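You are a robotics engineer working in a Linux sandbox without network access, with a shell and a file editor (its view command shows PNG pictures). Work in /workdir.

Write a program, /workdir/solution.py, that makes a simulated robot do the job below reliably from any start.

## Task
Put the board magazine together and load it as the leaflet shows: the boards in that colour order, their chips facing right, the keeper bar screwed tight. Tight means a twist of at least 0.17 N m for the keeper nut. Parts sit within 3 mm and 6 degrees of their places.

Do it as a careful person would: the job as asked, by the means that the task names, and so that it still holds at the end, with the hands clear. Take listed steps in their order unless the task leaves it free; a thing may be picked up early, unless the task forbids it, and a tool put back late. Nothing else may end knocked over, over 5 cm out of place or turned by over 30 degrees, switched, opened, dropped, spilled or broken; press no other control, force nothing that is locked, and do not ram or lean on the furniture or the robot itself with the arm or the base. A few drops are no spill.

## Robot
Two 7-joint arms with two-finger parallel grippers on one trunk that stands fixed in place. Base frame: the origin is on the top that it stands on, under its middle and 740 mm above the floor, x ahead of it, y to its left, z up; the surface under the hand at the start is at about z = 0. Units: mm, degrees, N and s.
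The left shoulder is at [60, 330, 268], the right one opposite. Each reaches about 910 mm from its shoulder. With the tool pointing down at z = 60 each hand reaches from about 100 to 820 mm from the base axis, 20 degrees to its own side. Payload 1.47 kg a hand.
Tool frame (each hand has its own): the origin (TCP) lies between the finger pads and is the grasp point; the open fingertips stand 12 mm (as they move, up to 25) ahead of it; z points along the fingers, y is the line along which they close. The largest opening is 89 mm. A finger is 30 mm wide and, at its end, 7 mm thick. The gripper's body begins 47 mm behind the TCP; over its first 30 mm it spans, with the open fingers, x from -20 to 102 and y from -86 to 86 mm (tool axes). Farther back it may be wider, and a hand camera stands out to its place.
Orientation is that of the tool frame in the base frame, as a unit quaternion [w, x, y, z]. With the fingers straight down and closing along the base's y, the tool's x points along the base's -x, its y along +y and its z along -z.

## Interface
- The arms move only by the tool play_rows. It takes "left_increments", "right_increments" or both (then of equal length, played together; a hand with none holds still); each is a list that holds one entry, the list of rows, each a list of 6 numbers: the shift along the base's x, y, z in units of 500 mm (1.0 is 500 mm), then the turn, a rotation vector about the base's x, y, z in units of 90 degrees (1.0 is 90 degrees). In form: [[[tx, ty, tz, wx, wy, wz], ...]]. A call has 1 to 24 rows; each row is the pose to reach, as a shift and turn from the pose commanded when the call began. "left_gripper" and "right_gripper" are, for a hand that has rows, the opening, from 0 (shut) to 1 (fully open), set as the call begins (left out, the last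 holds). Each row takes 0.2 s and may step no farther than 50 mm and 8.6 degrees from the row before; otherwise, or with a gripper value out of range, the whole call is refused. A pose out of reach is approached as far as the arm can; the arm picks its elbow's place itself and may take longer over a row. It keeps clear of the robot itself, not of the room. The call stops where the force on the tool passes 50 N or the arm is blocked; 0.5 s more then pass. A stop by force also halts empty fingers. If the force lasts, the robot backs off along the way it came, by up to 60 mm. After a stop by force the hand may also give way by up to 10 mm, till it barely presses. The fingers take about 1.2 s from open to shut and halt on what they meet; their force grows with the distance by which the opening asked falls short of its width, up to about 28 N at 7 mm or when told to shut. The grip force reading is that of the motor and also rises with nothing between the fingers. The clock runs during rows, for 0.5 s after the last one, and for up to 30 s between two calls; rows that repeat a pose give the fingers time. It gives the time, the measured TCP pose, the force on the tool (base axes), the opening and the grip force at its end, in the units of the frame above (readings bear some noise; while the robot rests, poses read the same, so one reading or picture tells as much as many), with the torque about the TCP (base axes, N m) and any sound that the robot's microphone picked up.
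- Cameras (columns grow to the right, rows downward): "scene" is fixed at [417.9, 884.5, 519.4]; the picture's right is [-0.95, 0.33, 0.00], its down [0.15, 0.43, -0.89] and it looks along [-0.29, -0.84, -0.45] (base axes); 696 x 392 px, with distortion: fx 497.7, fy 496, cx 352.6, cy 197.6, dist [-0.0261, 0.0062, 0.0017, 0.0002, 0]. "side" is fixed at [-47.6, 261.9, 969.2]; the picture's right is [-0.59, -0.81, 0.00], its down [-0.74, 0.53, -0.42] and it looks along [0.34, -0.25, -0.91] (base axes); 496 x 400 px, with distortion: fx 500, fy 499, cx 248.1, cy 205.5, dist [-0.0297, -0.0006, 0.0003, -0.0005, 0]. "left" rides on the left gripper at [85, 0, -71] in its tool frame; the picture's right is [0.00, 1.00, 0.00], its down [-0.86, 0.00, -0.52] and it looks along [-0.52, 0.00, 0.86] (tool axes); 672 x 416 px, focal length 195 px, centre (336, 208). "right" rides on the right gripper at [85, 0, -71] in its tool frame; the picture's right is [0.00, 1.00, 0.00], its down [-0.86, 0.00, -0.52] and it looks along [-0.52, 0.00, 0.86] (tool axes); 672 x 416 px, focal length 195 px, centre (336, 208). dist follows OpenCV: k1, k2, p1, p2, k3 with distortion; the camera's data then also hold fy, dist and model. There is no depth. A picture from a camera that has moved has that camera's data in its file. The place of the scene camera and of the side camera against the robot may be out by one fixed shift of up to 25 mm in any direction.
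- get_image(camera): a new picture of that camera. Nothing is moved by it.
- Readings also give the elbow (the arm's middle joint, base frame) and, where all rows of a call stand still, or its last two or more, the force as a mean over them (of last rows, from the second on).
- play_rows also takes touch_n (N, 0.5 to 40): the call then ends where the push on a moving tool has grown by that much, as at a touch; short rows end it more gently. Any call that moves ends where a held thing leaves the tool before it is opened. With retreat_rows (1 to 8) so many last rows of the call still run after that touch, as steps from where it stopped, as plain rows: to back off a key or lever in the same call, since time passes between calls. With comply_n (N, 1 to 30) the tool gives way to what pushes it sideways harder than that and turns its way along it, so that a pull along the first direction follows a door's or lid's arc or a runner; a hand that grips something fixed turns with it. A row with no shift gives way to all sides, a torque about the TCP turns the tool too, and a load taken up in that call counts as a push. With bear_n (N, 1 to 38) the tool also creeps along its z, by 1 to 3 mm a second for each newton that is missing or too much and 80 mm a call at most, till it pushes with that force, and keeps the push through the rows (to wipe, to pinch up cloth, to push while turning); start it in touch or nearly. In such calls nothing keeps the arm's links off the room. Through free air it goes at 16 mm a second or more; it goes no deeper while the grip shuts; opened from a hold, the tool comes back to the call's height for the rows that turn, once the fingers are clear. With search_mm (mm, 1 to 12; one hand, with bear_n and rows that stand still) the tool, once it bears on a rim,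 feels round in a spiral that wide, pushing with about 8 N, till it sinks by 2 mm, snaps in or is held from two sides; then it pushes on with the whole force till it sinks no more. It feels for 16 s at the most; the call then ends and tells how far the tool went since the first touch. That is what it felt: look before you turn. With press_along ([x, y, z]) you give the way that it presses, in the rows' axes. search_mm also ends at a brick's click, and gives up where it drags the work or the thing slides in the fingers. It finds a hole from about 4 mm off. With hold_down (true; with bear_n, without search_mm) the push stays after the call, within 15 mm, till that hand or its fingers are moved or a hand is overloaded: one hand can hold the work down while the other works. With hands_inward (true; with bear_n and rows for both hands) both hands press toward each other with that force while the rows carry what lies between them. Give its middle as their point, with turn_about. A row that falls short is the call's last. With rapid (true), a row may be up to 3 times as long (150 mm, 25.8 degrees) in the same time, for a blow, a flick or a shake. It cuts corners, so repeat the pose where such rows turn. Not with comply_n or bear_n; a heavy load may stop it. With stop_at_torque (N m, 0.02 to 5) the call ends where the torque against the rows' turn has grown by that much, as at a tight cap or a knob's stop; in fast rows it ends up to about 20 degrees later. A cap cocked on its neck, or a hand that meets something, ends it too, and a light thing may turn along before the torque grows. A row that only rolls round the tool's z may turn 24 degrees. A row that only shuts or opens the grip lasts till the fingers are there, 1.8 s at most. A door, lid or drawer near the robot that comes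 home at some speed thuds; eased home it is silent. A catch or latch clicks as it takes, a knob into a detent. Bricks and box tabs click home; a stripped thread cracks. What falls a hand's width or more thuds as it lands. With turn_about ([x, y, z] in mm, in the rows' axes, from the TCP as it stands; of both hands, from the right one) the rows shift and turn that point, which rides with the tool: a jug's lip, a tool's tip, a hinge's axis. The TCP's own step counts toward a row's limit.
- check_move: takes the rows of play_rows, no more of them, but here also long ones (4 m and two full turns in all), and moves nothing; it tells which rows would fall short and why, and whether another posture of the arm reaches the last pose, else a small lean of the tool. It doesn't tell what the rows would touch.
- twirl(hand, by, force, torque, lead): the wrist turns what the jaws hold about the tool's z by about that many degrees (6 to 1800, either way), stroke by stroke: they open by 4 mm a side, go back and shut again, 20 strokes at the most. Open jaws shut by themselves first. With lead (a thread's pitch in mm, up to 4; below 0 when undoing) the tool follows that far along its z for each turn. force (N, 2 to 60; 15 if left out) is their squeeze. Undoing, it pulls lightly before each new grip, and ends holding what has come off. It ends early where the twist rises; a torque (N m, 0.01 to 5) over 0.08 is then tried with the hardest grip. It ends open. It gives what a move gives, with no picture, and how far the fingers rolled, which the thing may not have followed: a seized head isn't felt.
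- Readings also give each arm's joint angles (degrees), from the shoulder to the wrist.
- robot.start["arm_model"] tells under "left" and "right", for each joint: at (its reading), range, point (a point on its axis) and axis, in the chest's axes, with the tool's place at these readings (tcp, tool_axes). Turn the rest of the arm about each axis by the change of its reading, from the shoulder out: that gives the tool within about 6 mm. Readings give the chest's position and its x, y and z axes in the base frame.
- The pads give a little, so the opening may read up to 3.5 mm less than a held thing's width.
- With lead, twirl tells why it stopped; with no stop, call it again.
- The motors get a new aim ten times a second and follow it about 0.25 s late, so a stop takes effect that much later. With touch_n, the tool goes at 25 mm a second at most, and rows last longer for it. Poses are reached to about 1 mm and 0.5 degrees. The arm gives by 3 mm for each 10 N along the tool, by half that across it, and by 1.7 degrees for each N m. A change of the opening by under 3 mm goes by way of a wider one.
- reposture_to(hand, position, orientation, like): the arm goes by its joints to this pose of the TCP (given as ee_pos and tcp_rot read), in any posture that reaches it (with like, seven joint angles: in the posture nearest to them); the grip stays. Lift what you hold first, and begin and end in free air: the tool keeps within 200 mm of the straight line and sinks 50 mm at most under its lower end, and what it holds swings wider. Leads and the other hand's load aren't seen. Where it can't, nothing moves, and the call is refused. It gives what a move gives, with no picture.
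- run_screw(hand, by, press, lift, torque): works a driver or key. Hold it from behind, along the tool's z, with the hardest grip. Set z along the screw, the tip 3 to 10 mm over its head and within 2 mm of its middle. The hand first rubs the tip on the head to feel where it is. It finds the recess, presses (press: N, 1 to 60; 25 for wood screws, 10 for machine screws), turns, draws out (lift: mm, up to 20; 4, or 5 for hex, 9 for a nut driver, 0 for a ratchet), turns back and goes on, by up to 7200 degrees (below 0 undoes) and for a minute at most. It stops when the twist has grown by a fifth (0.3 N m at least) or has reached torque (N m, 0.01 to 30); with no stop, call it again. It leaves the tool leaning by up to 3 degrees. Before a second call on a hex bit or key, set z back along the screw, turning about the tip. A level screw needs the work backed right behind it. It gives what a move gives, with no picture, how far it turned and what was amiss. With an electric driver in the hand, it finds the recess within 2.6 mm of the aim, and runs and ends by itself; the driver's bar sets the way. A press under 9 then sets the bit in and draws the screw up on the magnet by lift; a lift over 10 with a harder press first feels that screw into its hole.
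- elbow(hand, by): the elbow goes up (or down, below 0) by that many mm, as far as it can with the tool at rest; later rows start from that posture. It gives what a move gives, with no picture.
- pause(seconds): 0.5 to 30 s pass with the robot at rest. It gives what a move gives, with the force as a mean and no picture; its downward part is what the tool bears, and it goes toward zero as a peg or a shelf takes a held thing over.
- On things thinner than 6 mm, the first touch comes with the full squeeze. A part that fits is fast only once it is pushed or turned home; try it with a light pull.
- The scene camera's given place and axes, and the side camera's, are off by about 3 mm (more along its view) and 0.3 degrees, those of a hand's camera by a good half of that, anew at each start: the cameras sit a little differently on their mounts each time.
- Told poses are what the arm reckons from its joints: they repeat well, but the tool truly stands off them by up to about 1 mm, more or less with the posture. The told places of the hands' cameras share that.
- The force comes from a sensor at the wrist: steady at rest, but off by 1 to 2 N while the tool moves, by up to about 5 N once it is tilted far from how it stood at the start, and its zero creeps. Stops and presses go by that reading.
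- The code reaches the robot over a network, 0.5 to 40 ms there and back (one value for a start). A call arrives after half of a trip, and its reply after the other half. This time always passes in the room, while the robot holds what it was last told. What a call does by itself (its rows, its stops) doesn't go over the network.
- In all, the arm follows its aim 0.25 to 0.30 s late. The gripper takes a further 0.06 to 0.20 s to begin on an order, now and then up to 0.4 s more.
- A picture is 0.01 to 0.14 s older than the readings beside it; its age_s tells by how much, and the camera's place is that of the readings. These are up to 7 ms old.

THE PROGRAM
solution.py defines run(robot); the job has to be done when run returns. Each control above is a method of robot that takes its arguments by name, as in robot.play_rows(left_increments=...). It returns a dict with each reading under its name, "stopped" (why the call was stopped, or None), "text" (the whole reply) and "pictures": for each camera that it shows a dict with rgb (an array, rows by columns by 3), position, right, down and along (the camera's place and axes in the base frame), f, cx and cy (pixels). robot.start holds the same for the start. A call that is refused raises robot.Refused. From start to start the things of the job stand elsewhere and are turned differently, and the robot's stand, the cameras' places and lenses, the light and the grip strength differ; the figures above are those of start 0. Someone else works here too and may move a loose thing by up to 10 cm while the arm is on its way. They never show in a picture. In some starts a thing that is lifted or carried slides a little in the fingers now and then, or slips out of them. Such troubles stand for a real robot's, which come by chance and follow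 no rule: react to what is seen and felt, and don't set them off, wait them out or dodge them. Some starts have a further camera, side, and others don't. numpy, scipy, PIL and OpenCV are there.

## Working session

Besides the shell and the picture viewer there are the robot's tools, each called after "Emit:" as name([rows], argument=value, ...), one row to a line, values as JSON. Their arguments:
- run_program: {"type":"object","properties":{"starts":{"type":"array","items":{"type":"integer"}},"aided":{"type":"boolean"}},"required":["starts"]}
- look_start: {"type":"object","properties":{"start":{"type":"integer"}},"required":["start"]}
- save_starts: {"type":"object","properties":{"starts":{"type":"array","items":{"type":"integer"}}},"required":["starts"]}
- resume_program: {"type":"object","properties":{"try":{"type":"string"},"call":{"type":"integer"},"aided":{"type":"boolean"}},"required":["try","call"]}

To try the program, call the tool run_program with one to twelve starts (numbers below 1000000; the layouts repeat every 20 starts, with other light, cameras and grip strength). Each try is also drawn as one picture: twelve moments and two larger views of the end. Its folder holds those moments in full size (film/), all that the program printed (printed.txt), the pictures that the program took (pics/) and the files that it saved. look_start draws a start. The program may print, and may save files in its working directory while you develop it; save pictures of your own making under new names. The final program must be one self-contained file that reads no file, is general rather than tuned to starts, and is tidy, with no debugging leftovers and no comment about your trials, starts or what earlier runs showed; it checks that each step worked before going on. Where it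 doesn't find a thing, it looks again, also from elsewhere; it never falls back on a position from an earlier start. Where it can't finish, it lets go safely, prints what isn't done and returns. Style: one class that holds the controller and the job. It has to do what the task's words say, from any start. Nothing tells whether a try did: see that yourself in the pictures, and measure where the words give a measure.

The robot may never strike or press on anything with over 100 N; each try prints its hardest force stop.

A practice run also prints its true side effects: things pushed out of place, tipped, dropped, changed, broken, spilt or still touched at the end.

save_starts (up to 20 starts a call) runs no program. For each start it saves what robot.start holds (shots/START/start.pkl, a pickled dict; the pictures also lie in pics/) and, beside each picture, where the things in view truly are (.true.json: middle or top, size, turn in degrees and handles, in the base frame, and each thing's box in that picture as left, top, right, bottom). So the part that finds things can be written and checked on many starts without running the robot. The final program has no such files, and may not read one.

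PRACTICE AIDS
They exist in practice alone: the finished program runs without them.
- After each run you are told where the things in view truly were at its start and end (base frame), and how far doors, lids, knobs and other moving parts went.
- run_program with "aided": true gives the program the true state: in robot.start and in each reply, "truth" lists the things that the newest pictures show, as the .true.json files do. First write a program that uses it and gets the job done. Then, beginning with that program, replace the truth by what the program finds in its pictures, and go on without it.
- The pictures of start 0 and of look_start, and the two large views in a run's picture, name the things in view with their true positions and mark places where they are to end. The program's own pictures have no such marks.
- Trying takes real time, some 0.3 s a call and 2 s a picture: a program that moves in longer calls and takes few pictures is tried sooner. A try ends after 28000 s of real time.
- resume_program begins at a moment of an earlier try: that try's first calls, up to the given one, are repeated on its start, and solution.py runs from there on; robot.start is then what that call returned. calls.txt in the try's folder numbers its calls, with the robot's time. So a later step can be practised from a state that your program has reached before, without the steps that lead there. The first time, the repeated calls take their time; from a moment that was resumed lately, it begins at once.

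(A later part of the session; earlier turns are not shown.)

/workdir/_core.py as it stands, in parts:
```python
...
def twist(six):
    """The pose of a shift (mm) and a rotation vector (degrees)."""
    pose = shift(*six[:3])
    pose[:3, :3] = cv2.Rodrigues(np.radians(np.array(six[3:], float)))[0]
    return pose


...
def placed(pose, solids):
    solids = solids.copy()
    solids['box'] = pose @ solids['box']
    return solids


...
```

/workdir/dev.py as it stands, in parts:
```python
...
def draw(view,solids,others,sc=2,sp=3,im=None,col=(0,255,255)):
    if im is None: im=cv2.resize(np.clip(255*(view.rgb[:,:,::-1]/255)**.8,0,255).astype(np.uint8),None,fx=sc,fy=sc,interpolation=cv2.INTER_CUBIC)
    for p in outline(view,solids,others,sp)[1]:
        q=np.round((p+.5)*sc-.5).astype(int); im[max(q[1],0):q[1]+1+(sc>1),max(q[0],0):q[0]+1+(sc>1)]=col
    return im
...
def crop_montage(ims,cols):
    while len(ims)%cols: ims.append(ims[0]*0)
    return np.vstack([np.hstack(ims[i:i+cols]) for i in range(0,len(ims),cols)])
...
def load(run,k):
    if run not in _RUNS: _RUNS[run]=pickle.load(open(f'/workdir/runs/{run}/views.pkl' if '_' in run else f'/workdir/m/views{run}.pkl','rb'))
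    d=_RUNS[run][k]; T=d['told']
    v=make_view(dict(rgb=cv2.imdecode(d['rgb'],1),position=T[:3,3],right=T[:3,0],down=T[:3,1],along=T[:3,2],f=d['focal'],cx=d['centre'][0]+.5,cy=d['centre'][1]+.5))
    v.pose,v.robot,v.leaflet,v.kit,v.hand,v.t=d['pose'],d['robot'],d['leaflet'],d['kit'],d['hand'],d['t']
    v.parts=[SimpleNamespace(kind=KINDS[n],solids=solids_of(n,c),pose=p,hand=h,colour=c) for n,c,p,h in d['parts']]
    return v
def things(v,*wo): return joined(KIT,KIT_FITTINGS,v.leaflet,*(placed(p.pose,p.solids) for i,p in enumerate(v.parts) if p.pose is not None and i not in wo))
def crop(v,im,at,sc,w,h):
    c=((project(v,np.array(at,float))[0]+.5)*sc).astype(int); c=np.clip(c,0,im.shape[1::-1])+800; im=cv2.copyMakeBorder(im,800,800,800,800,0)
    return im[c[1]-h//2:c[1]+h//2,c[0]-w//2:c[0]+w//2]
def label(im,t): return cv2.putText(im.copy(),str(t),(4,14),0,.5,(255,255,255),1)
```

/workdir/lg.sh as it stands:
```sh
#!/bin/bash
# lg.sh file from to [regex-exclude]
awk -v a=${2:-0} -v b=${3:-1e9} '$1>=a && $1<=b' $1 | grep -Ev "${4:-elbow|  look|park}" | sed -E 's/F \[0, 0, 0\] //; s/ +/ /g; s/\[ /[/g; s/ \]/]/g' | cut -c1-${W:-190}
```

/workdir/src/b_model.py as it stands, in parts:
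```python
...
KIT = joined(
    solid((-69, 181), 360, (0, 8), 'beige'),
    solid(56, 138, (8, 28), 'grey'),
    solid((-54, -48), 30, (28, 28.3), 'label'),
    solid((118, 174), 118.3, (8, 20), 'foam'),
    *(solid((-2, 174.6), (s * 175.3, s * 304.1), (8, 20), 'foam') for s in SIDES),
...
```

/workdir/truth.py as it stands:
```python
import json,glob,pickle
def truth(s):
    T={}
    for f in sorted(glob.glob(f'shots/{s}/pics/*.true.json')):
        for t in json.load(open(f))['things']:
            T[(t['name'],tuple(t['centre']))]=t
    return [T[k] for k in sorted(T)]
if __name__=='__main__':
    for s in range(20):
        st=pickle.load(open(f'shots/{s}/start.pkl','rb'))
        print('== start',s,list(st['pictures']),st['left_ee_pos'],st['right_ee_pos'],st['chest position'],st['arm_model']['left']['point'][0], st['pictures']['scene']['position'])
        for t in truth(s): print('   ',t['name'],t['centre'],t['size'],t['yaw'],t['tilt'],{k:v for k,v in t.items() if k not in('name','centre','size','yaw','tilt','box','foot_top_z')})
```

```bash
cd /workdir; for s in 44 47 56; do echo == $s; t=$(grep -m1 INSTALL runs/015_start$s/log.txt | awk '{print $1}'); W=210 ./lg.sh runs/015_start$s/log.txt $t 9999 "  look|park|repos|fit " | grep -v "op 88" | head -14; done; echo == 41;  W=210 ./lg.sh runs/015_start41/log.txt 0 140 "  look|park|fit " | grep -v "op 88"| head -40
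```

```text
== 44
 59.1 4 r play_ [99.5 -100.1 300.5] F [0.2, -0.5, -0.2] op 89.0 [65, -12, -7, 120, -13, 66, -118] 
 59.1 5 racks ['red', 'blue', 'blue', 'green', 'green', 'red', 'green', 'blue'] ['green', 'green', 'blue', 'red', 'green', 'blue', 'blue', 'red']
 59.1 8 likeliest 6 6 [-70. 369.8 8.8 123. -89.8 20.3] lean 150 0.68 271
 59.1 11 likeliest 6 6 [-164.9 -339.3 8.8 -139.3 -95.3 7.] lean 168 0.8 156
 59.1 11 INSTALL wall0 goal [-38.3 0. 50. 0. 0. 90.]
 59.1 11 take wall0 right cost 2.4 op 17 w 7 tip [0. -1.5 12.] z [0. 0. -10.] x [0. 10. 0.]
 70.3 12 r play_ [131.2 -0.1 140.6] F [0.0, -0.6, 0.1] op 21.1 [66, 20, -11, 107, 5, 54, -38] 
 70.3 12 likeliest 1 1 [131.8 0.4 43.9 1.3 1.1 90.2] lean 2 0.75 1521
 73.5 12 r play_ {'touch_n': 6} [133.9 0.3 97.8] F [0.1, -0.3, 0.0] op 21.1 [65, 24, -10, 109, 6, 48, -39] 
 74.9 12 r play_ [132.2 0.7 97.5] F [0.2, -0.4, -0.1] op 17.3 [65, 23, -10, 109, 6, 48, -38] 
 76.1 12 r play_ {'touch_n': 6} [133. 1. 96.2] F [0.1, -0.2, 0.7] op 17.3 [65, 24, -10, 109, 5, 48, -38] stopped in row 4 (right hand): the force on the tool changed by as much as was asked; the commanded pose 
 76.8 12 r play_ [132.5 1. 96.2] F [0.4, -0.3, 0.1] op 17.3 [65, 24, -10, 109, 5, 48, -38] 
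 78.6 12 !! take the fingers did not get hold of the wall
 78.6 12 LOCATE wall0
== 47
 55.4 5 racks ['red', 'blue', 'blue', 'green', 'green', 'red', 'green', 'blue'] ['green', 'green', 'blue', 'red', 'green', 'blue', 'blue', 'red']
 55.4 8 likeliest 6 6 [0.4 343.2 17. 3.4 7.5 -32.7] lean 8 0.79 267
 55.4 11 likeliest 6 6 [-155.8 -404.5 9.7 8.2 -8.9 99.] lean 11 0.82 171
 55.4 11 INSTALL wall0 goal [-38.3 0. 50. 0. 0. 90.]
 55.4 12 take wall0 right cost 2.7 op 17 w 7 tip [0. -1.5 12.] z [0. 0. -10.] x [0. 10. 0.]
 78.0 12 r play_ [146.1 0.5 177.2] F [-0.3, -0.3, 0.1] op 21.3 [52, 24, 7, 95, -4, 58, -27] 
 79.3 12 r play_ [131.2 -0.1 140.1] F [-0.1, 0.0, 0.1] op 21.3 [52, 27, 8, 96, -4, 57, -28] 
 79.3 13 likeliest 1 1 [131.9 0.3 43.9 1.2 1.1 90.2] lean 1 0.72 1341
 82.5 13 r play_ {'touch_n': 6} [134.7 0.2 97.7] F [-0.2, 0.0, 0.1] op 21.3 [52, 30, 8, 98, -5, 52, -29] 
 83.9 13 r play_ [132.6 0.8 97.4] F [-0.1, -0.1, 0.0] op 17.1 [52, 30, 8, 98, -5, 52, -29] 
 85.0 13 r play_ {'touch_n': 6} [132.7 0.6 95.5] F [-0.2, 0.1, 0.5] op 17.1 [52, 30, 8, 98, -5, 52, -28] stopped in row 3 (right hand): the force on the tool changed by as much as was asked; the commanded pose 
 85.7 13 r play_ [132.6 0.6 95.5] F [-0.1, 0.1, 0.4] op 17.1 [52, 30, 8, 98, -5, 52, -28] 
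 87.5 13 !! take the fingers did not get hold of the wall
 87.5 13 LOCATE wall0
== 56
 55.0 5 racks ['red', 'blue', 'blue', 'green', 'green', 'red', 'green', 'blue'] ['green', 'green', 'blue', 'red', 'green', 'blue', 'blue', 'red']
 55.0 8 likeliest 6 6 [-191.3 -83. 8.2 -2.9 -3.4 -30.5] lean 4 0.78 403
 55.0 11 likeliest 6 6 [-66.1 273. 16.6 2.2 1.5 6.7] lean 3 0.82 251
 55.0 11 INSTALL wall0 goal [-38.3 0. 50. 0. 0. 90.]
 55.0 12 take wall0 right cost 2.9 op 17 w 7 tip [0. -1.5 12.] z [0. 0. -10.] x [0. 10. 0.]
 76.7 12 r play_ [153. -3.7 212.6] F [0.5, 0.0, 0.2] op 20.7 [51, 26, 3, 86, -2, 62, -30] 
 78.2 12 r play_ [130.5 -0.2 140.5] F [-0.1, 0.0, 0.0] op 20.7 [51, 33, 5, 87, -3, 61, -34] 
 78.2 13 likeliest 1 1 [131.8 0.4 43.9 1.2 1.2 90.] lean 2 0.71 737
 81.4 13 r play_ {'touch_n': 6} [134.4 0.8 97.8] F [-0.1, -0.2, 0.1] op 20.7 [51, 36, 5, 88, -3, 56, -34] 
 82.7 13 r play_ [132.7 0.5 97.8] F [0.0, 0.1, 0.0] op 16.8 [51, 36, 5, 89, -4, 56, -34] 
 83.7 13 r play_ {'touch_n': 6} [133.2 0.7 96.9] F [0.2, -0.3, 0.4] op 16.8 [51, 36, 5, 89, -4, 55, -34] stopped in row 3 (right hand): the force on the tool changed by as much as was asked; the commanded pose 
 84.5 13 r play_ [133.2 0.9 96.9] F [0.1, -0.2, 0.3] op 16.8 [51, 36, 5, 89, -4, 55, -34] 
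 86.2 13 !! take the fingers did not get hold of the wall
 86.2 13 LOCATE wall0
== 41
 25.4 3 mount [0.13 -0.85 -1.41 0.09 0.07 -0.26] ['[233.91 120.33 -0.05 0. 0.08 0.17]', '[233.84 120.34 0.32 -0.13 -0.05 0.18]', '[233.62 120.24 0.04 0.04 -0. 0.17]']
 50.1 5 mount [-0.31 -3.2 -1.79 -0.01 0.04 -0.08] ['[233.64 120.71 0.53 -0.06 -0.04 -0.03]', '[233.07 122.82 -0.79 -0.03 -0.01 0.05]', '[234.11 120.82 -0.72 -0.06 -0.01 -0.01]']
 59.9 5 racks ['red', 'blue', 'blue', 'green', 'green', 'red', 'green', 'blue'] ['green', 'green', 'blue', 'red', 'green', 'blue', 'blue', 'red']
 59.9 8 likeliest 6 6 [-82. -368.6 8.8 -11.9 0.3 -170.6] lean 8 0.77 475
 59.9 12 likeliest 6 6 [-199.8 86.7 9.9 -6.6 -2.5 24.3] lean 7 0.75 133
 59.9 12 INSTALL wall0 goal [-38.3 0. 50. 0. 0. 90.]
 59.9 12 take wall0 right cost 2.4 op 17 w 7 tip [0. -1.5 12.] z [0. 0. -10.] x [0. 10. 0.]
 71.2 12 r play_ [131.2 -0.1 140.9] F [0.2, 0.0, 0.1] op 20.8 [67, 19, -12, 108, 5, 54, -38] 
 71.2 13 likeliest 1 1 [131. 0.3 43.8 1.8 1.7 90.1] lean 2 0.76 1419
 74.4 13 r play_ {'touch_n': 6} [134. 0.5 98.2] F [0.2, 0.2, 0.0] op 20.8 [66, 24, -11, 109, 6, 48, -39] 
 75.7 13 r play_ [131.5 0.3 98.1] F [0.0, 0.0, -0.1] op 16.8 [66, 24, -11, 109, 6, 48, -38] 
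 77.6 13 r play_ {'touch_n': 6} [131.3 0. 80.9] F [0.2, -0.1, 0.0] op 16.3 [65, 25, -10, 110, 6, 46, -39] 
 78.9 13 r play_ [130.9 0.1 81.] F [-1.3, 0.0, 0.4] op 7.2 [65, 25, -10, 110, 6, 46, -39] 
 89.3 13 l play_ [68.7 74.7 164.] F [-0.6, 1.0, -1.5] op 70.0 [28, -14, -17, 144, 21, 75, 37] 
 90.0 13 l play_ [68.8 74.6 164.2] F [-0.7, 1.2, -1.3] op 70.0 [28, -14, -17, 144, 21, 75, 37] 
 94.5 15 lower drop 0 hold change [-0.4 -0.4 -0. 0.2 0. 0.1]
 96.5 15 r play_ {'touch_n': 5} [-37.5 1.3 98.6] F [0.1, 0.6, 0.2] op 7.2 [79, 11, -6, 127, 1, 42, -18] stopped in row 7 (right hand): the force on the tool changed by as much as was asked; the commanded pose n
 97.8 15 r play_ {'bear_n': 8} [-37.4 1.7 98.5] F [-0.5, -1.8, 7.4] op 7.2 [79, 11, -6, 127, 1, 42, -17] 
 100.0 15 r play_ {'touch_n': 5} [-38. 0.2 98.6] F [0.1, -0.1, 0.0] op 7.2 [78, 11, -5, 127, 1, 42, -18] stopped in row 4 (right hand): the force on the tool changed by as much as was asked; the commanded pose 
 101.3 15 r play_ {'bear_n': 8} [-37.7 0.9 98.6] F [-0.3, -1.4, 7.4] op 7.2 [78, 11, -5, 127, 1, 42, -18] 
 103.3 15 r play_ {'touch_n': 5} [-39.5 -0. 100.6] F [0.2, -0.1, -0.2] op 7.2 [78, 10, -5, 127, 1, 42, -17] stopped in row 3 (right hand): the force on the tool changed by as much as was asked; the commanded po
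 104.6 15 r play_ {'bear_n': 8} [-39.4 -0. 100.6] F [-0.1, -1.9, 7.5] op 7.2 [78, 10, -5, 127, 1, 42, -17] 
 109.2 15 r play_ {'bear_n': 10, 'search_mm': 3} [-38.1 -0.2 85.9] F [0.0, -0.4, 0.9] op 7.2 [78, 11, -4, 129, 1, 38, -18] stopped in row 2 (right hand): it sank and bears again, or is held from two sides; the 
 110.5 15 r play_ {'touch_n': 5} [-38.1 -0.1 85.9] F [-0.2, -0.3, 0.8] op 7.2 [78, 11, -4, 129, 1, 38, -18] stopped in row 2 (right hand): the force on the tool changed by as much as was asked; the commanded po
 110.5 15 lowered True [-0.4 0.6 -0.9 1.7 -0.6 0.1]
 111.4 15 r play_ [-38.1 -0.1 85.7] F [0.1, 0.0, 0.0] op 12.4 [78, 11, -4, 129, 1, 38, -18] 
 112.9 16 HOME wall0 [-0.4 -0.1 -0.1] 0.2
 112.9 16 INSTALL wall1 goal [38.3 0. 50. 0. 0. -90.]
 112.9 16 take wall1 right cost 1.9 op 25 w 7 tip [0. -1.5 12.] z [0. 0. -10.] x [-0. 10. 0.]
 119.1 16 l play_ [91. 58.4 806.4] F [2.4, -1.6, 1.5] op 70.0 [35, -35, -1, 78, -4, 72, 2] 
 119.8 16 l play_ [91.4 58.2 804.9] F [2.3, -1.6, 1.4] op 70.0 [35, -35, -1, 78, -4, 72, 2] 
 122.6 17 r play_ [161.2 -0.1 140.9] F [0.1, 0.0, 0.0] op 24.4 [63, 23, -11, 102, 5, 56, -40] 
 122.6 17 likeliest 1 1 [161.2 0.6 43.7 1.9 -1.7 -89.9] lean 2 0.66 949
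 125.7 17 r play_ {'touch_n': 6} [158. -0.1 97.4] F [0.0, 0.2, 0.1] op 24.4 [62, 26, -10, 105, 6, 50, -40] 
 127.0 17 r play_ [161.2 1. 97.5] F [-0.2, 0.0, 0.2] op 24.4 [62, 26, -10, 104, 6, 50, -40] 
 129.0 17 r play_ {'touch_n': 6} [161. 0.1 80.5] F [0.3, 0.0, 0.2] op 24.4 [62, 28, -10, 105, 6, 47, -40] 
 130.3 17 r play_ [161.2 0.1 80.5] F [0.6, 0.3, 0.2] op 7.2 [62, 28, -10, 105, 6, 47, -40] 
 139.0 17 l play_ [143.9 74. 164.] F [-0.4, 1.5, -1.1] op 70.0 [22, 0, -14, 129, 23, 78, 33] 
 139.9 17 l play_ [145.3 74.4 164.2] F [-0.6, 1.3, -1.1] op 70.0 [22, 0, -14, 129, 23, 78, 33] 
```

```bash
cd /workdir; W=200 ./lg.sh runs/015_start44/log.txt 78 9999 "  look|park|repos|fit |play_" | head; for s in 41 48; do echo == $s;  W=200 ./lg.sh runs/015_start$s/log.txt 0 9999 "  look|park|repos|fit <|op 88" | tail -14; done; python3 -c "
from truth import truth
for t in truth(1):
    if 'wall' in t['name'] or 'plate' in t['name']: print(t)"
```

```text
 78.6 12 !! take the fingers did not get hold of the wall
 78.6 12 LOCATE wall0
 105.8 21 likeliest 3 14 [-88.4 369.9 146.8 -2.9 -32.9 -167.9] lean 22 0.66 2596
 146.1 32 likeliest 3 14 [-221.4 681.8 160.7 153.1 27.9 4.9] lean 155 0.11 6415
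 218.4 45 likeliest 6 14 [-179.2 710.2 139.1 137.4 38.9 3.5] lean 143 0.09 3523
 285.5 58 likeliest 6 14 [-83.4 625.8 201.7 -16.8 -20.5 -163.5] lean 18 0.02 6316
 285.5 58 !! locate the wall is nowhere to be seen
== 41
 561.1 59 l play_ {'touch_n': 6} [49.8 201.2 101.] F [-0.5, 0.5, -0.8] op 24.8 [2, -31, 0, 166, 1, 54, 2] 
 562.5 59 l play_ [49.6 200.9 101.3] F [-0.8, 0.1, -0.6] op 6.8 [2, -31, 0, 166, 0, 55, 2] 
 571.5 61 lower drop 10 hold change [0.8 0.4 -0.5 0.1 -0.9 0.]
 576.4 61 l play_ {'touch_n': 5} [4.4 -77.5 143.5] F [-0.4, 0.6, -1.3] op 6.8 [16, -17, 36, 145, 22, 58, 38] 
 578.4 61 l play_ {'touch_n': 5} [4.3 -77.2 132.] F [-0.8, 0.4, -0.8] op 6.8 [16, -16, 36, 146, 22, 56, 38] 
 578.4 61 lowered True [-0.1 -0.1 10.1 -0.1 0.1 0.]
 579.3 61 l play_ [4.4 -77.7 132.1] F [-0.6, -1.2, -0.7] op 12.8 [16, -16, 36, 146, 22, 56, 38] 
 581.0 62 fit inspect 2 0.73 moved [-0. -0.3 0.3 0.9 1.2 -0.2] at [-0. -77.2 75.3 0.9 1.2 0.1]
 582.6 62 l play_ [3.6 -77. 177.] F [-0.6, 0.5, -0.8] op 0.0 [17, -21, 34, 142, 22, 65, 38] 
 587.1 62 l play_ {'bear_n': 10} [4.8 -77.9 142.7] F [-3.3, 2.1, 9.6] op 0.0 [17, -17, 36, 145, 22, 58, 38] 
 588.6 63 fit inspect 2 0.77 moved [-0.1 -0.1 0.2 0. 0.3 -0.2] at [-0.2 -77.2 75.5 0.9 1.6 -0.1]
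 588.6 63 !! install the board lies where no hand can take it
 595.7 63 l play_ [93.7 57.8 805.1] F [2.5, -1.6, 1.5] op 0.0 [45, -35, -4, 78, -13, 73, 7] 
 596.4 63 l play_ [93.8 57.8 805.8] F [2.2, -1.9, 1.5] op 0.0 [45, -35, -4, 78, -13, 73, 7] 
== 48
 688.7 69 l play_ {'touch_n': 6} [51.5 192.7 112.6] F [0.0, -0.1, 0.1] op 24.8 [3, -32, 1, 165, 1, 57, 3] 
 690.1 69 l play_ [52.3 200.2 112.6] F [0.1, -0.2, 0.0] op 24.8 [2, -32, 0, 165, 0, 57, 2] 
 691.7 69 l play_ {'touch_n': 6} [49.3 200.9 101.4] F [0.0, -0.1, 0.0] op 24.8 [2, -31, 0, 166, 1, 54, 1] 
 693.0 69 l play_ [49.3 200.8 101.4] F [0.1, -0.4, 0.1] op 6.8 [2, -31, 0, 166, 1, 54, 1] 
 701.9 71 lower drop 6 hold change [-0.8 0.5 -3.9 0.1 2.1 -0.1]
 706.9 71 l play_ {'touch_n': 5} [3.2 -77.4 146.4] F [0.0, -0.1, -0.2] op 6.8 [17, -20, 37, 146, 21, 57, 39] 
 709.2 71 l play_ {'touch_n': 5} [3.2 -77.1 131.1] F [0.1, -0.2, -0.2] op 6.8 [17, -18, 38, 148, 22, 53, 39] 
 709.2 71 lowered True [0.3 -0.2 5.6 -0.3 -0.1 0.]
 710.8 71 l play_ [3.3 -77.6 131.5] F [0.2, -2.5, 0.9] op 12.3 [17, -18, 38, 148, 22, 53, 39] 
 712.5 71 fit inspect 2 0.73 moved [-0.3 -0.2 1.7 0.4 1. -0.] at [-0.3 -76.9 75.4 0.4 1. 0.]
 714.2 71 l play_ [3.2 -77.1 176.2] F [0.3, -0.2, 0.0] op 0.0 [17, -23, 35, 144, 22, 62, 38] 
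 718.7 71 l play_ {'bear_n': 10} [4. -78.1 142.1] F [-1.5, 1.2, 9.6] op 0.0 [17, -19, 37, 147, 22, 55, 39] 
 720.3 72 fit inspect 2 0.77 moved [-0.3 0.6 -0.2 0.2 -0.4 -0.2] at [-0.5 -76.3 75.2 0.6 0.6 -0.2]
 720.3 72 !! install the board lies where no hand can take it
{'name': 'end plate', 'centre': [198.0, -105.0, 30.0], 'size': [104.0, 4.0, 44.0], 'yaw': -90.0, 'tilt': 0, 'foot_top_z': [8.0, 52.0], 'box': [266, 267, 311, 310]}
{'name': 'end plate', 'centre': [198.0, 345.0, 30.0], 'size': [104.0, 4.0, 44.0], 'yaw': -90.0, 'tilt': 0, 'foot_top_z': [8.0, 52.0], 'box': [117, 152, 152, 184]}
{'name': 'grooved wall', 'centre': [366.0, 120.0, 44.0], 'size': [216.0, 7.0, 72.0], 'yaw': 90.0, 'tilt': 3, 'foot_top_z': [8.0, 80.0], 'box': [220, 138, 296, 207]}
{'name': 'grooved wall', 'centre': [394.0, 120.0, 44.0], 'size': [216.0, 7.0, 72.0], 'yaw': -90.0, 'tilt': 3, 'foot_top_z': [8.0, 80.0], 'box': [229, 132, 305, 197]}
```

View /workdir/runs/015_start51/film.png

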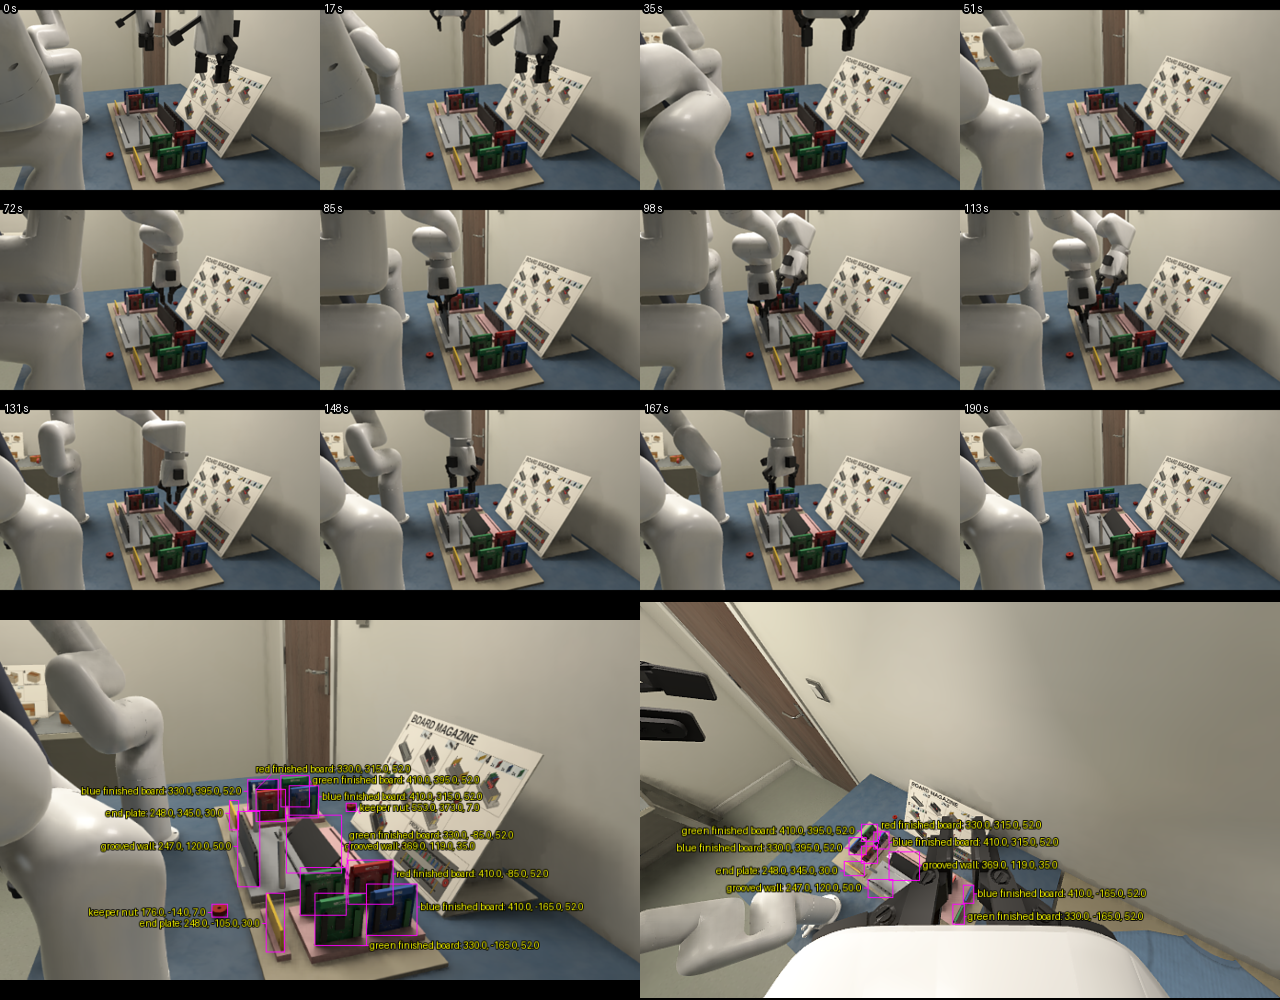

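```bash
cd /workdir; grep "  look" runs/015_start41/log.txt | tail -8 | sed -E 's/ +/ /g' | cut -c1-120; grep HOME runs/015_start41/log.txt runs/015_start48/log.txt | sed -E 's/.*HOME//; s/ +/ /g' | tr '\n' ';'; W=200 ./lg.sh runs/015_start51/log.txt 120 9999 "park|repos|fit <|op 88" | tail -16
```

```text
 567.6 60 look 85 l True [101.6 -76.6 259.6] kit [233.43 120.74 -0. 0.12 -0.12 0.15]
 567.6 60 look 86 r True [ 41.9 -292.9 179.1] kit [233.86 120.72 -0.25 0.18 0. -0.02]
 569.8 61 look 87 l True [102.5 -76.6 243.3] kit [232.7 120.79 0.12 0.14 -0.1 0.16]
 569.8 61 look 88 r True [ 42. -293. 179.2] kit [233.93 120.81 -0.23 0.17 -0. -0.04]
 581.0 61 look 89 l True [113.7 -75.3 245.1] kit [233.43 120.7 0.31 0.1 -0.11 0.12]
 581.0 62 look 90 r True [ 41.9 -292.9 179.1] kit [233.86 120.77 -0.18 0.18 -0. -0.02]
 588.6 62 look 91 l True [113.3 -74.9 243.1] kit [233.43 120.61 0.24 0.13 -0.08 0.13]
 588.6 62 look 92 r True [ 41.9 -293. 179.2] kit [234. 120.84 -0.25 0.18 0. -0.04]
 wall0 [-0.4 -0.1 -0.1] 0.2; wall1 [ 0.5 0.3 -0.1] 0.6; plate2 [0.5 0. 1. ] 1.2; plate3 [0.1 1.1 0.7] 1.9; board9 [-0.1 0.3 0.1] 1.3; board11 [-0.4 -0. 0.8] 1.5; board10 [0.2 0. 0.9] 1.7; board8 [0.3 0.5 0.4] 2.9; board7 [-1. -0.2 0.7] 0.9; board6 [-0.3 0. 0.6] 0.7; board5 [-0.7 0.2 -1.2] 1.7; wall0 [-0.2 0.3 0.1] 0.2; wall1 [ 0.2 0.3 -0.1] 0.3; plate2 [ 0.9 -0. 1.4] 0.6; plate3 [-0.2 0.7 0.3] 1.5; board9 [-0.2 -0.3 0.2] 0.5; board11 [ 0. -0.5 0.5] 1.4; board10 [0.3 0.6 1. ] 2.9; board8 [0.2 1.1 0.4] 3.0; board7 [-0.1 -0.6 0.3] 0.6; board6 [0.3 0. 0.6] 0.9; board5 [-0.7 -0. -1.1] 1.5; 131.4 17 l play_ [160.9 0. 140.9] F [-0.2, 0.2, 0.3] op 24.8 [24, 1, 4, 131, 0, 48, 118] 
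 131.4 17 look 14 l True [161.9 86.6 208.3] kit [283.68 121.32 1. 0.11 0.06 -0.]
 131.4 18 likeliest 1 1 [161.3 0.5 43.9 2.3 -2.2 -89.9] lean 3 0.71 1977
 134.7 18 l play_ {'touch_n': 6} [158. 0.1 97.3] F [0.0, 0.0, 0.3] op 24.8 [24, 5, 5, 135, -1, 40, 119] 
 136.1 18 l play_ [161.9 1.1 97.2] F [-0.1, 0.0, 0.5] op 24.8 [24, 6, 4, 134, -1, 40, 120] 
 138.0 18 l play_ {'touch_n': 6} [161. 0.3 80.9] F [-0.2, 0.3, 0.4] op 24.8 [24, 8, 4, 135, -1, 38, 120] 
 139.4 18 l play_ [161.5 0.2 81.] F [1.2, 0.2, 0.3] op 7.1 [24, 8, 4, 134, -1, 38, 120] 
 143.1 18 !! call the wall slipped out
 143.1 18 LOCATE wall1
 147.9 18 look 15 l True [110.1 44.7 260.2] kit [284.55 121.53 0.47 0.11 0.16 -0.04]
 156.7 19 look 16 l True [-2.9 -71.6 259.2] kit [284.28 120.64 0.66 0.16 -0.04 0.]
 168.5 19 look 17 l True [-4.8 73.5 259.7] kit [284.17 121.47 0.47 -0.1 -0.01 -0.]
 168.5 32 likeliest 3 14 [84. -0.7 35.1 98.9 -98.7 -44.2] lean 132 0.95 19073
 168.5 32 locate gave None [84. -0.7 35.1 98.9 -98.7 -44.2]
 168.5 32 !! install the wall lies where no hand can take it
```

```bash
cd /workdir; python3 - <<'E'
from dev import *
ims=[]
for run,k,i,sc in (('015_start41',91,4,4),('015_start41',92,4,4),('015_start51',15,1,2),('015_start51',16,1,2)):
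    v=load(run,k); p=v.parts[i]
    pose=p.pose if i==4 else twist([84,-.7,35.1,98.9,-98.7,-44.2])
    im=draw(v,placed(pose,p.solids),things(v,i),sc,4); im=draw(v,KIT,things(v)[len(KIT):],sc,6,im,(0,255,0))
    ims.append(label(crop(v,im,pose[:3,3],sc,640,460),f'{run} {k}'))
cv2.imwrite('v/a.png',crop_montage(ims,2))
E
```

```text
(no output)
```

View /workdir/v/a.png

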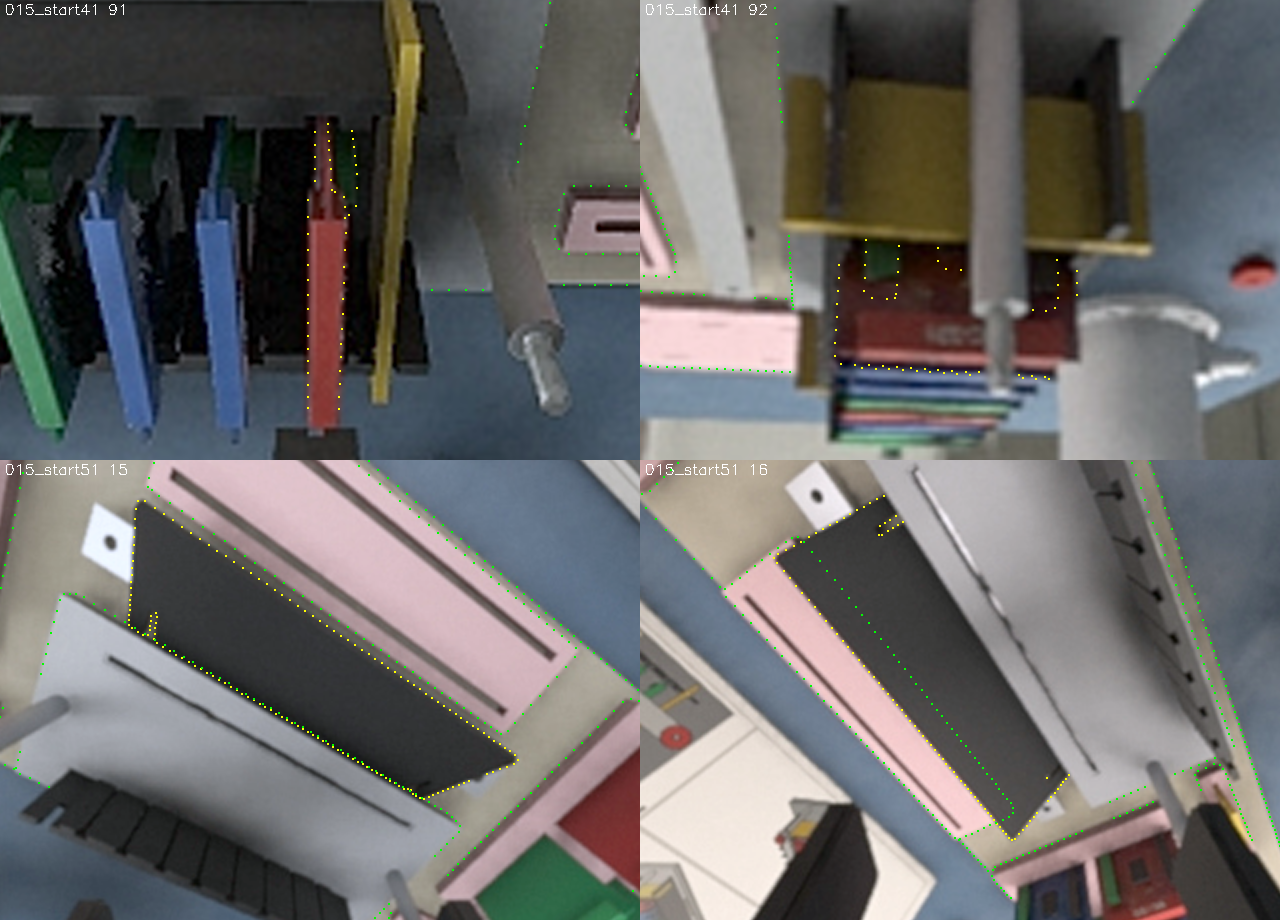

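```bash
cd /workdir
for s in 41 48; do echo == $s; grep -E "INSTALL|lower drop|bear_n|lowered|!!" runs/015_start$s/log.txt | sed -E "s/ +/ /g; s/\[ /[/g; s/goal.*//; s/op [0-9.]+ \[[^]]*\]//; s/stopped in row.*: (it|the)/\1/; s/play_ //" | cut -d' ' -f2,4- | cut -c1-110 | awk '/INSTALL/{printf "\n%s |",$3; next}{sub(/^[0-9.]+ /,""); printf " %s;",$0}' | cut -c1-700; done; echo; t=$(grep -m1 '!!' runs/015_start48/log.txt | awk '{print int($1)}'); W=170 ./lg.sh runs/015_start48/log.txt $((t-22)) $((t+75)) "  look|park|repos|fit <|op 88" | head -24
```

```text
== 41

wall0 | lower drop 0 hold change [-0.4 -0.4 -0. 0.2 0. 0.1]; r {'bear_n': 8} [-37.4 1.7 98.5] F [-0.5, -1.8, 7.4]  ; r {'bear_n': 8} [-37.7 0.9 98.6] F [-0.3, -1.4, 7.4]  ; r {'bear_n': 8} [-39.4 -0. 100.6] F [-0.1, -1.9, 7.5]  ; r {'bear_n': 10, 'search_mm': 3} [-38.1 -0.2 85.9] F [0.0, -0.4, 0.9]  it sank and bears again, or is he; lowered True [-0.4 0.6 -0.9 1.7 -0.6 0.1];
wall1 | lower drop 0 hold change [0.6 0.6 -0.6 0.1 0.3 0.1]; r {'bear_n': 8} [36.5 2. 98.9] F [-0.3, -0.2, 6.5]  ; r {'bear_n': 8} [35.6 0.6 99. ] F [-0.8, -2.0, 8.6]  ; r {'bear_n': 8} [35.1 0.9 98.8] F [0.1, -1.6, 7.1]  ; r {'bear_n': 10, 'search_mm': 3} [37.4 0.3 86.7] F [0.2, -0.3, 1.8]  it sank and bears again, or is held; lowered True [0.5 0.6 -0.7 1.1 1.1 0. ];
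plate2 | lower drop 0 hold change [-0.3 -0.2 0.3 0. 0.3 -0. ]; lowered True [0.7 0.2 0.5 0.3 0.1 -0.2];
plate3 | lower drop 15 hold change [-1.5 0.6 0.4 -0. -0.3 0. ]; lowered True [0.5 0.3 14.8 0.1 -0. 0.1];
board9 | lower drop 0 hold change [1.9 -0.3 0.5 -0.1 0.3 -0.1]; lowered True [-0.1 0.2 0.1 -0.2 0.1 0.1];
board11 | lower drop 11 hold change [2.1 -0.2 0.4 0. 0.3 -0. ]; lowered True [-0. -0.2 11.2 -0.3 0.1 -0.1];
board10 | lower drop 12 hold change [1.9 -0.4 0.9 -0. 0.1 0.1]; lowered True [-0.2 0.4 12. 0.1 -0. -0.3];
board8 | lower drop 11 hold change [1.6 -0.3 0.4 -0.1 0.2 0.1]; lowered True [0.2 0.1 11.5 -0.1 0.1 0.2];
board7 | lower drop 10 hold change [0.8 0.4 0.3 0.1 -0.2 0. ]; lowered True [0.1 -0.2 9.6 -0.1 0.2 0.3];
board6 | lower drop 12 hold change [0.5 0.2 -0.3 -0.1 -0.4 0. ]; lowered True [0.2 0.4 11.9 0.1 0.3 -0.1];
board5 | lower drop 10 hold change [1.4 0.3 -0.8 0. -1.2 0.1]; lowered True [0.2 0.2 9.4 -0. -0. -0.1];
board4 | lower drop 10 hold change [0.8 0.4 -0.5 0.1 -0.9 0. ]; lowered True [-0.1 -0.1 10.1 -0.1 0.1 0. ]; l {'bear_n': 10} [4.8 -77.9 142.7] F [-3.3, 2.1, 9.6]  ; !! install the board lies where no hand can take it;
== 48

wall0 | lower drop 0 hold change [-0.3 -0.2 0. 0.2 0.2 0.1]; r {'bear_n': 8} [-36.4 1.3 98.7] F [-0.6, -3.5, 7.9]  ; r {'bear_n': 8} [-37.8 0.1 100.3] F [-0.2, -1.6, 6.9]  ; r {'bear_n': 8} [-38.7 -0.1 100.3] F [-0.2, -1.9, 7.5]  ; r {'bear_n': 10, 'search_mm': 3} [-37. -0.3 85.5] F [0.2, -0.5, 1.6]  it sank and bears again, or is hel; lowered True [0.2 1. -1.2 1.8 -0.4 -0.1];
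wall1 | lower drop 0 hold change [0.9 0.8 0.2 0.1 0. 0.3]; r {'bear_n': 8} [36.6 1.8 98.1] F [-0.5, -1.8, 6.9]  ; r {'bear_n': 8} [35.2 1.2 98.1] F [-0.6, -2.5, 9.0]  ; r {'bear_n': 8} [34.5 0.9 98.1] F [0.5, -1.7, 7.1]  ; r {'bear_n': 10, 'search_mm': 3} [36.9 0.5 85.4] F [0.4, -0.1, 0.1]  it sank and bears again, or is held; lowered True [0.4 0.6 -1.4 1. 0.9 -0. ];
plate2 | lower drop 0 hold change [-1.1 -0. -0. -0. 0.1 -0. ]; lowered True [-0.1 0. 0.4 0.1 0.1 0.1];
plate3 | lower drop 0 hold change [-2. 0.3 -1.3 0. 2.2 0. ]; lowered True [0.3 0.3 0.1 -0.2 0. -0. ];
board9 | lower drop 0 hold change [1.6 -0.3 -5. -0. -0.2 0. ]; lowered True [-0. 0.3 -0.2 -0.3 -0.2 0.2];
board11 | lower drop 10 hold change [0.4 -0.3 -0.4 -0. -0.1 0. ]; lowered True [0.3 0.2 10.1 0. -0.2 -0.1];
board10 | lower drop 10 hold change [1.3 -0.3 -0.1 -0.1 -0.2 0.1]; lowered True [0.1 0.4 10.3 0.1 -0.1 -0.2];
board8 | lower drop 11 hold change [-0. -0.1 0.2 -0.1 -0.4 0.1]; lowered True [0. -0.3 10.8 -0.1 0.1 0.1]; r {'bear_n': 10} [0.1 79.2 140.7] F [-0.8, -1.5, 8.7]  ; !! take the fingers did not get hold of the board;
board7 | lower drop 10 hold change [0.2 0.7 0.1 -0.1 -0.3 -0.1]; lowered True [0.4 0.2 10.2 -0.2 0.1 0. ];
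board6 | lower drop 11 hold change [0.3 0.8 -0.7 0. -0.5 -0.1]; lowered True [0.2 0. 10.9 0.1 0. -0. ];
board5 | lower drop 2 hold change [-0. 0.9 -8.3 0.1 -0.1 -0.1]; lowered True [-0.6 0.2 1.9 0.2 0.1 -0.1];
board4 | lower drop 6 hold change [-0.8 0.5 -3.9 0.1 2.1 -0.1]; lowered True [0.3 -0.2 5.6 -0.3 -0.1 0. ]; l {'bear_n': 10} [4. -78.1 142.1] F [-1.5, 1.2, 9.6]  ; !! install the board lies where no hand can take it;

 480.0 46 fit inspect 2 0.88 moved [-0.2 0.6 0.1 0.3 0.6 -0.3] at [-0.1 77.1 75.6 1.1 1.2 -0.2]
 480.0 47 take board8 right cost 10.2 op 11.5 w 7 tip [0. 0. 25.] z [-0.2 0.2 -10.] x [10. -0. -0.2]
 494.2 47 r play_ [-0.8 78.1 185.1] F [0.4, -1.1, -0.3] op 20.8 [63, 19, 10, 100, -3, 62, 74] 
 494.2 48 likeliest 1 2 [0.8 77.2 75.5 1.1 1.3 -0.3] lean 2 0.81 535
 497.6 48 r play_ {'touch_n': 6} [1.8 76.2 137.1] F [0.2, -0.4, -0.1] op 20.8 [63, 22, 9, 104, -4, 54, 75] 
 498.9 48 r play_ [-0.3 78.3 137.2] F [0.3, -0.8, -0.4] op 12.0 [64, 22, 9, 104, -4, 55, 75] 
 500.5 48 r play_ {'touch_n': 6} [0.1 79. 133.8] F [-0.1, -0.2, 0.4] op 12.0 [64, 22, 9, 104, -4, 54, 75] stopped in row 5 (right hand): the force on the tool changed by 
 501.3 48 r play_ [0.2 77.8 133.6] F [0.2, -0.3, -0.1] op 12.0 [63, 22, 9, 104, -4, 54, 75] 
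 502.8 48 !! take the fingers did not get hold of the board
 502.8 48 LOCATE board8
 539.0 54 likeliest 3 14 [0.2 78.4 72.4 3. -0.1 0.] lean 3 0.85 440
 539.0 54 locate gave None [0.2 78.4 72.4 3. -0.1 0.]
 539.0 54 HOME board8 [0.2 1.1 0.4] 3.0
 539.0 54 INSTALL board7 green goal [0. -10.7 72. 0. 0. 0.]
 539.0 55 take board7 left cost 4.2 op 25 w 7 tip [0. 0. 25.] z [0. 0.7 -10.] x [10. 0. 0.]
 550.0 55 l play_ [125.1 242.5 161.6] F [0.3, 0.1, 0.1] op 25.2 [30, -32, -37, 152, -19, 60, 30] 
 551.9 55 l play_ [125.9 279.9 161.7] F [0.1, -0.1, 0.2] op 25.2 [31, -37, -43, 153, -28, 59, 9] 
 553.6 56 likeliest 1 2 [126.2 275.7 51.8 5.7 0. -0.1] lean 6 0.85 329
 556.9 56 l play_ {'touch_n': 6} [125.5 271.3 112.9] F [0.2, -0.2, 0.1] op 25.2 [-12, -22, 0, 159, 1, 42, -13] 
 558.3 56 l play_ [126.4 279.8 114.] F [0.0, -0.3, 0.0] op 25.2 [-13, -21, -1, 159, 0, 42, -14] 
 560.0 56 l play_ {'touch_n': 6} [126.3 280. 102.] F [0.2, -0.2, 0.2] op 25.2 [-13, -19, -1, 160, 0, 40, -14] 
 561.4 56 l play_ [126.3 280. 102.] F [0.2, -0.5, 0.4] op 6.8 [-13, -19, -1, 160, 0, 40, -14] 
 572.9 56 r play_ [74. -94.4 395.9] F [0.8, -1.3, -1.0] op 69.5 [53, -32, -8, 134, 35, 50, 54] 
 576.5 56 r play_ [22.3 -138.8 194.7] F [0.9, -1.2, -0.6] op 69.9 [54, -31, -11, 162, 62, 37, 74] 
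```

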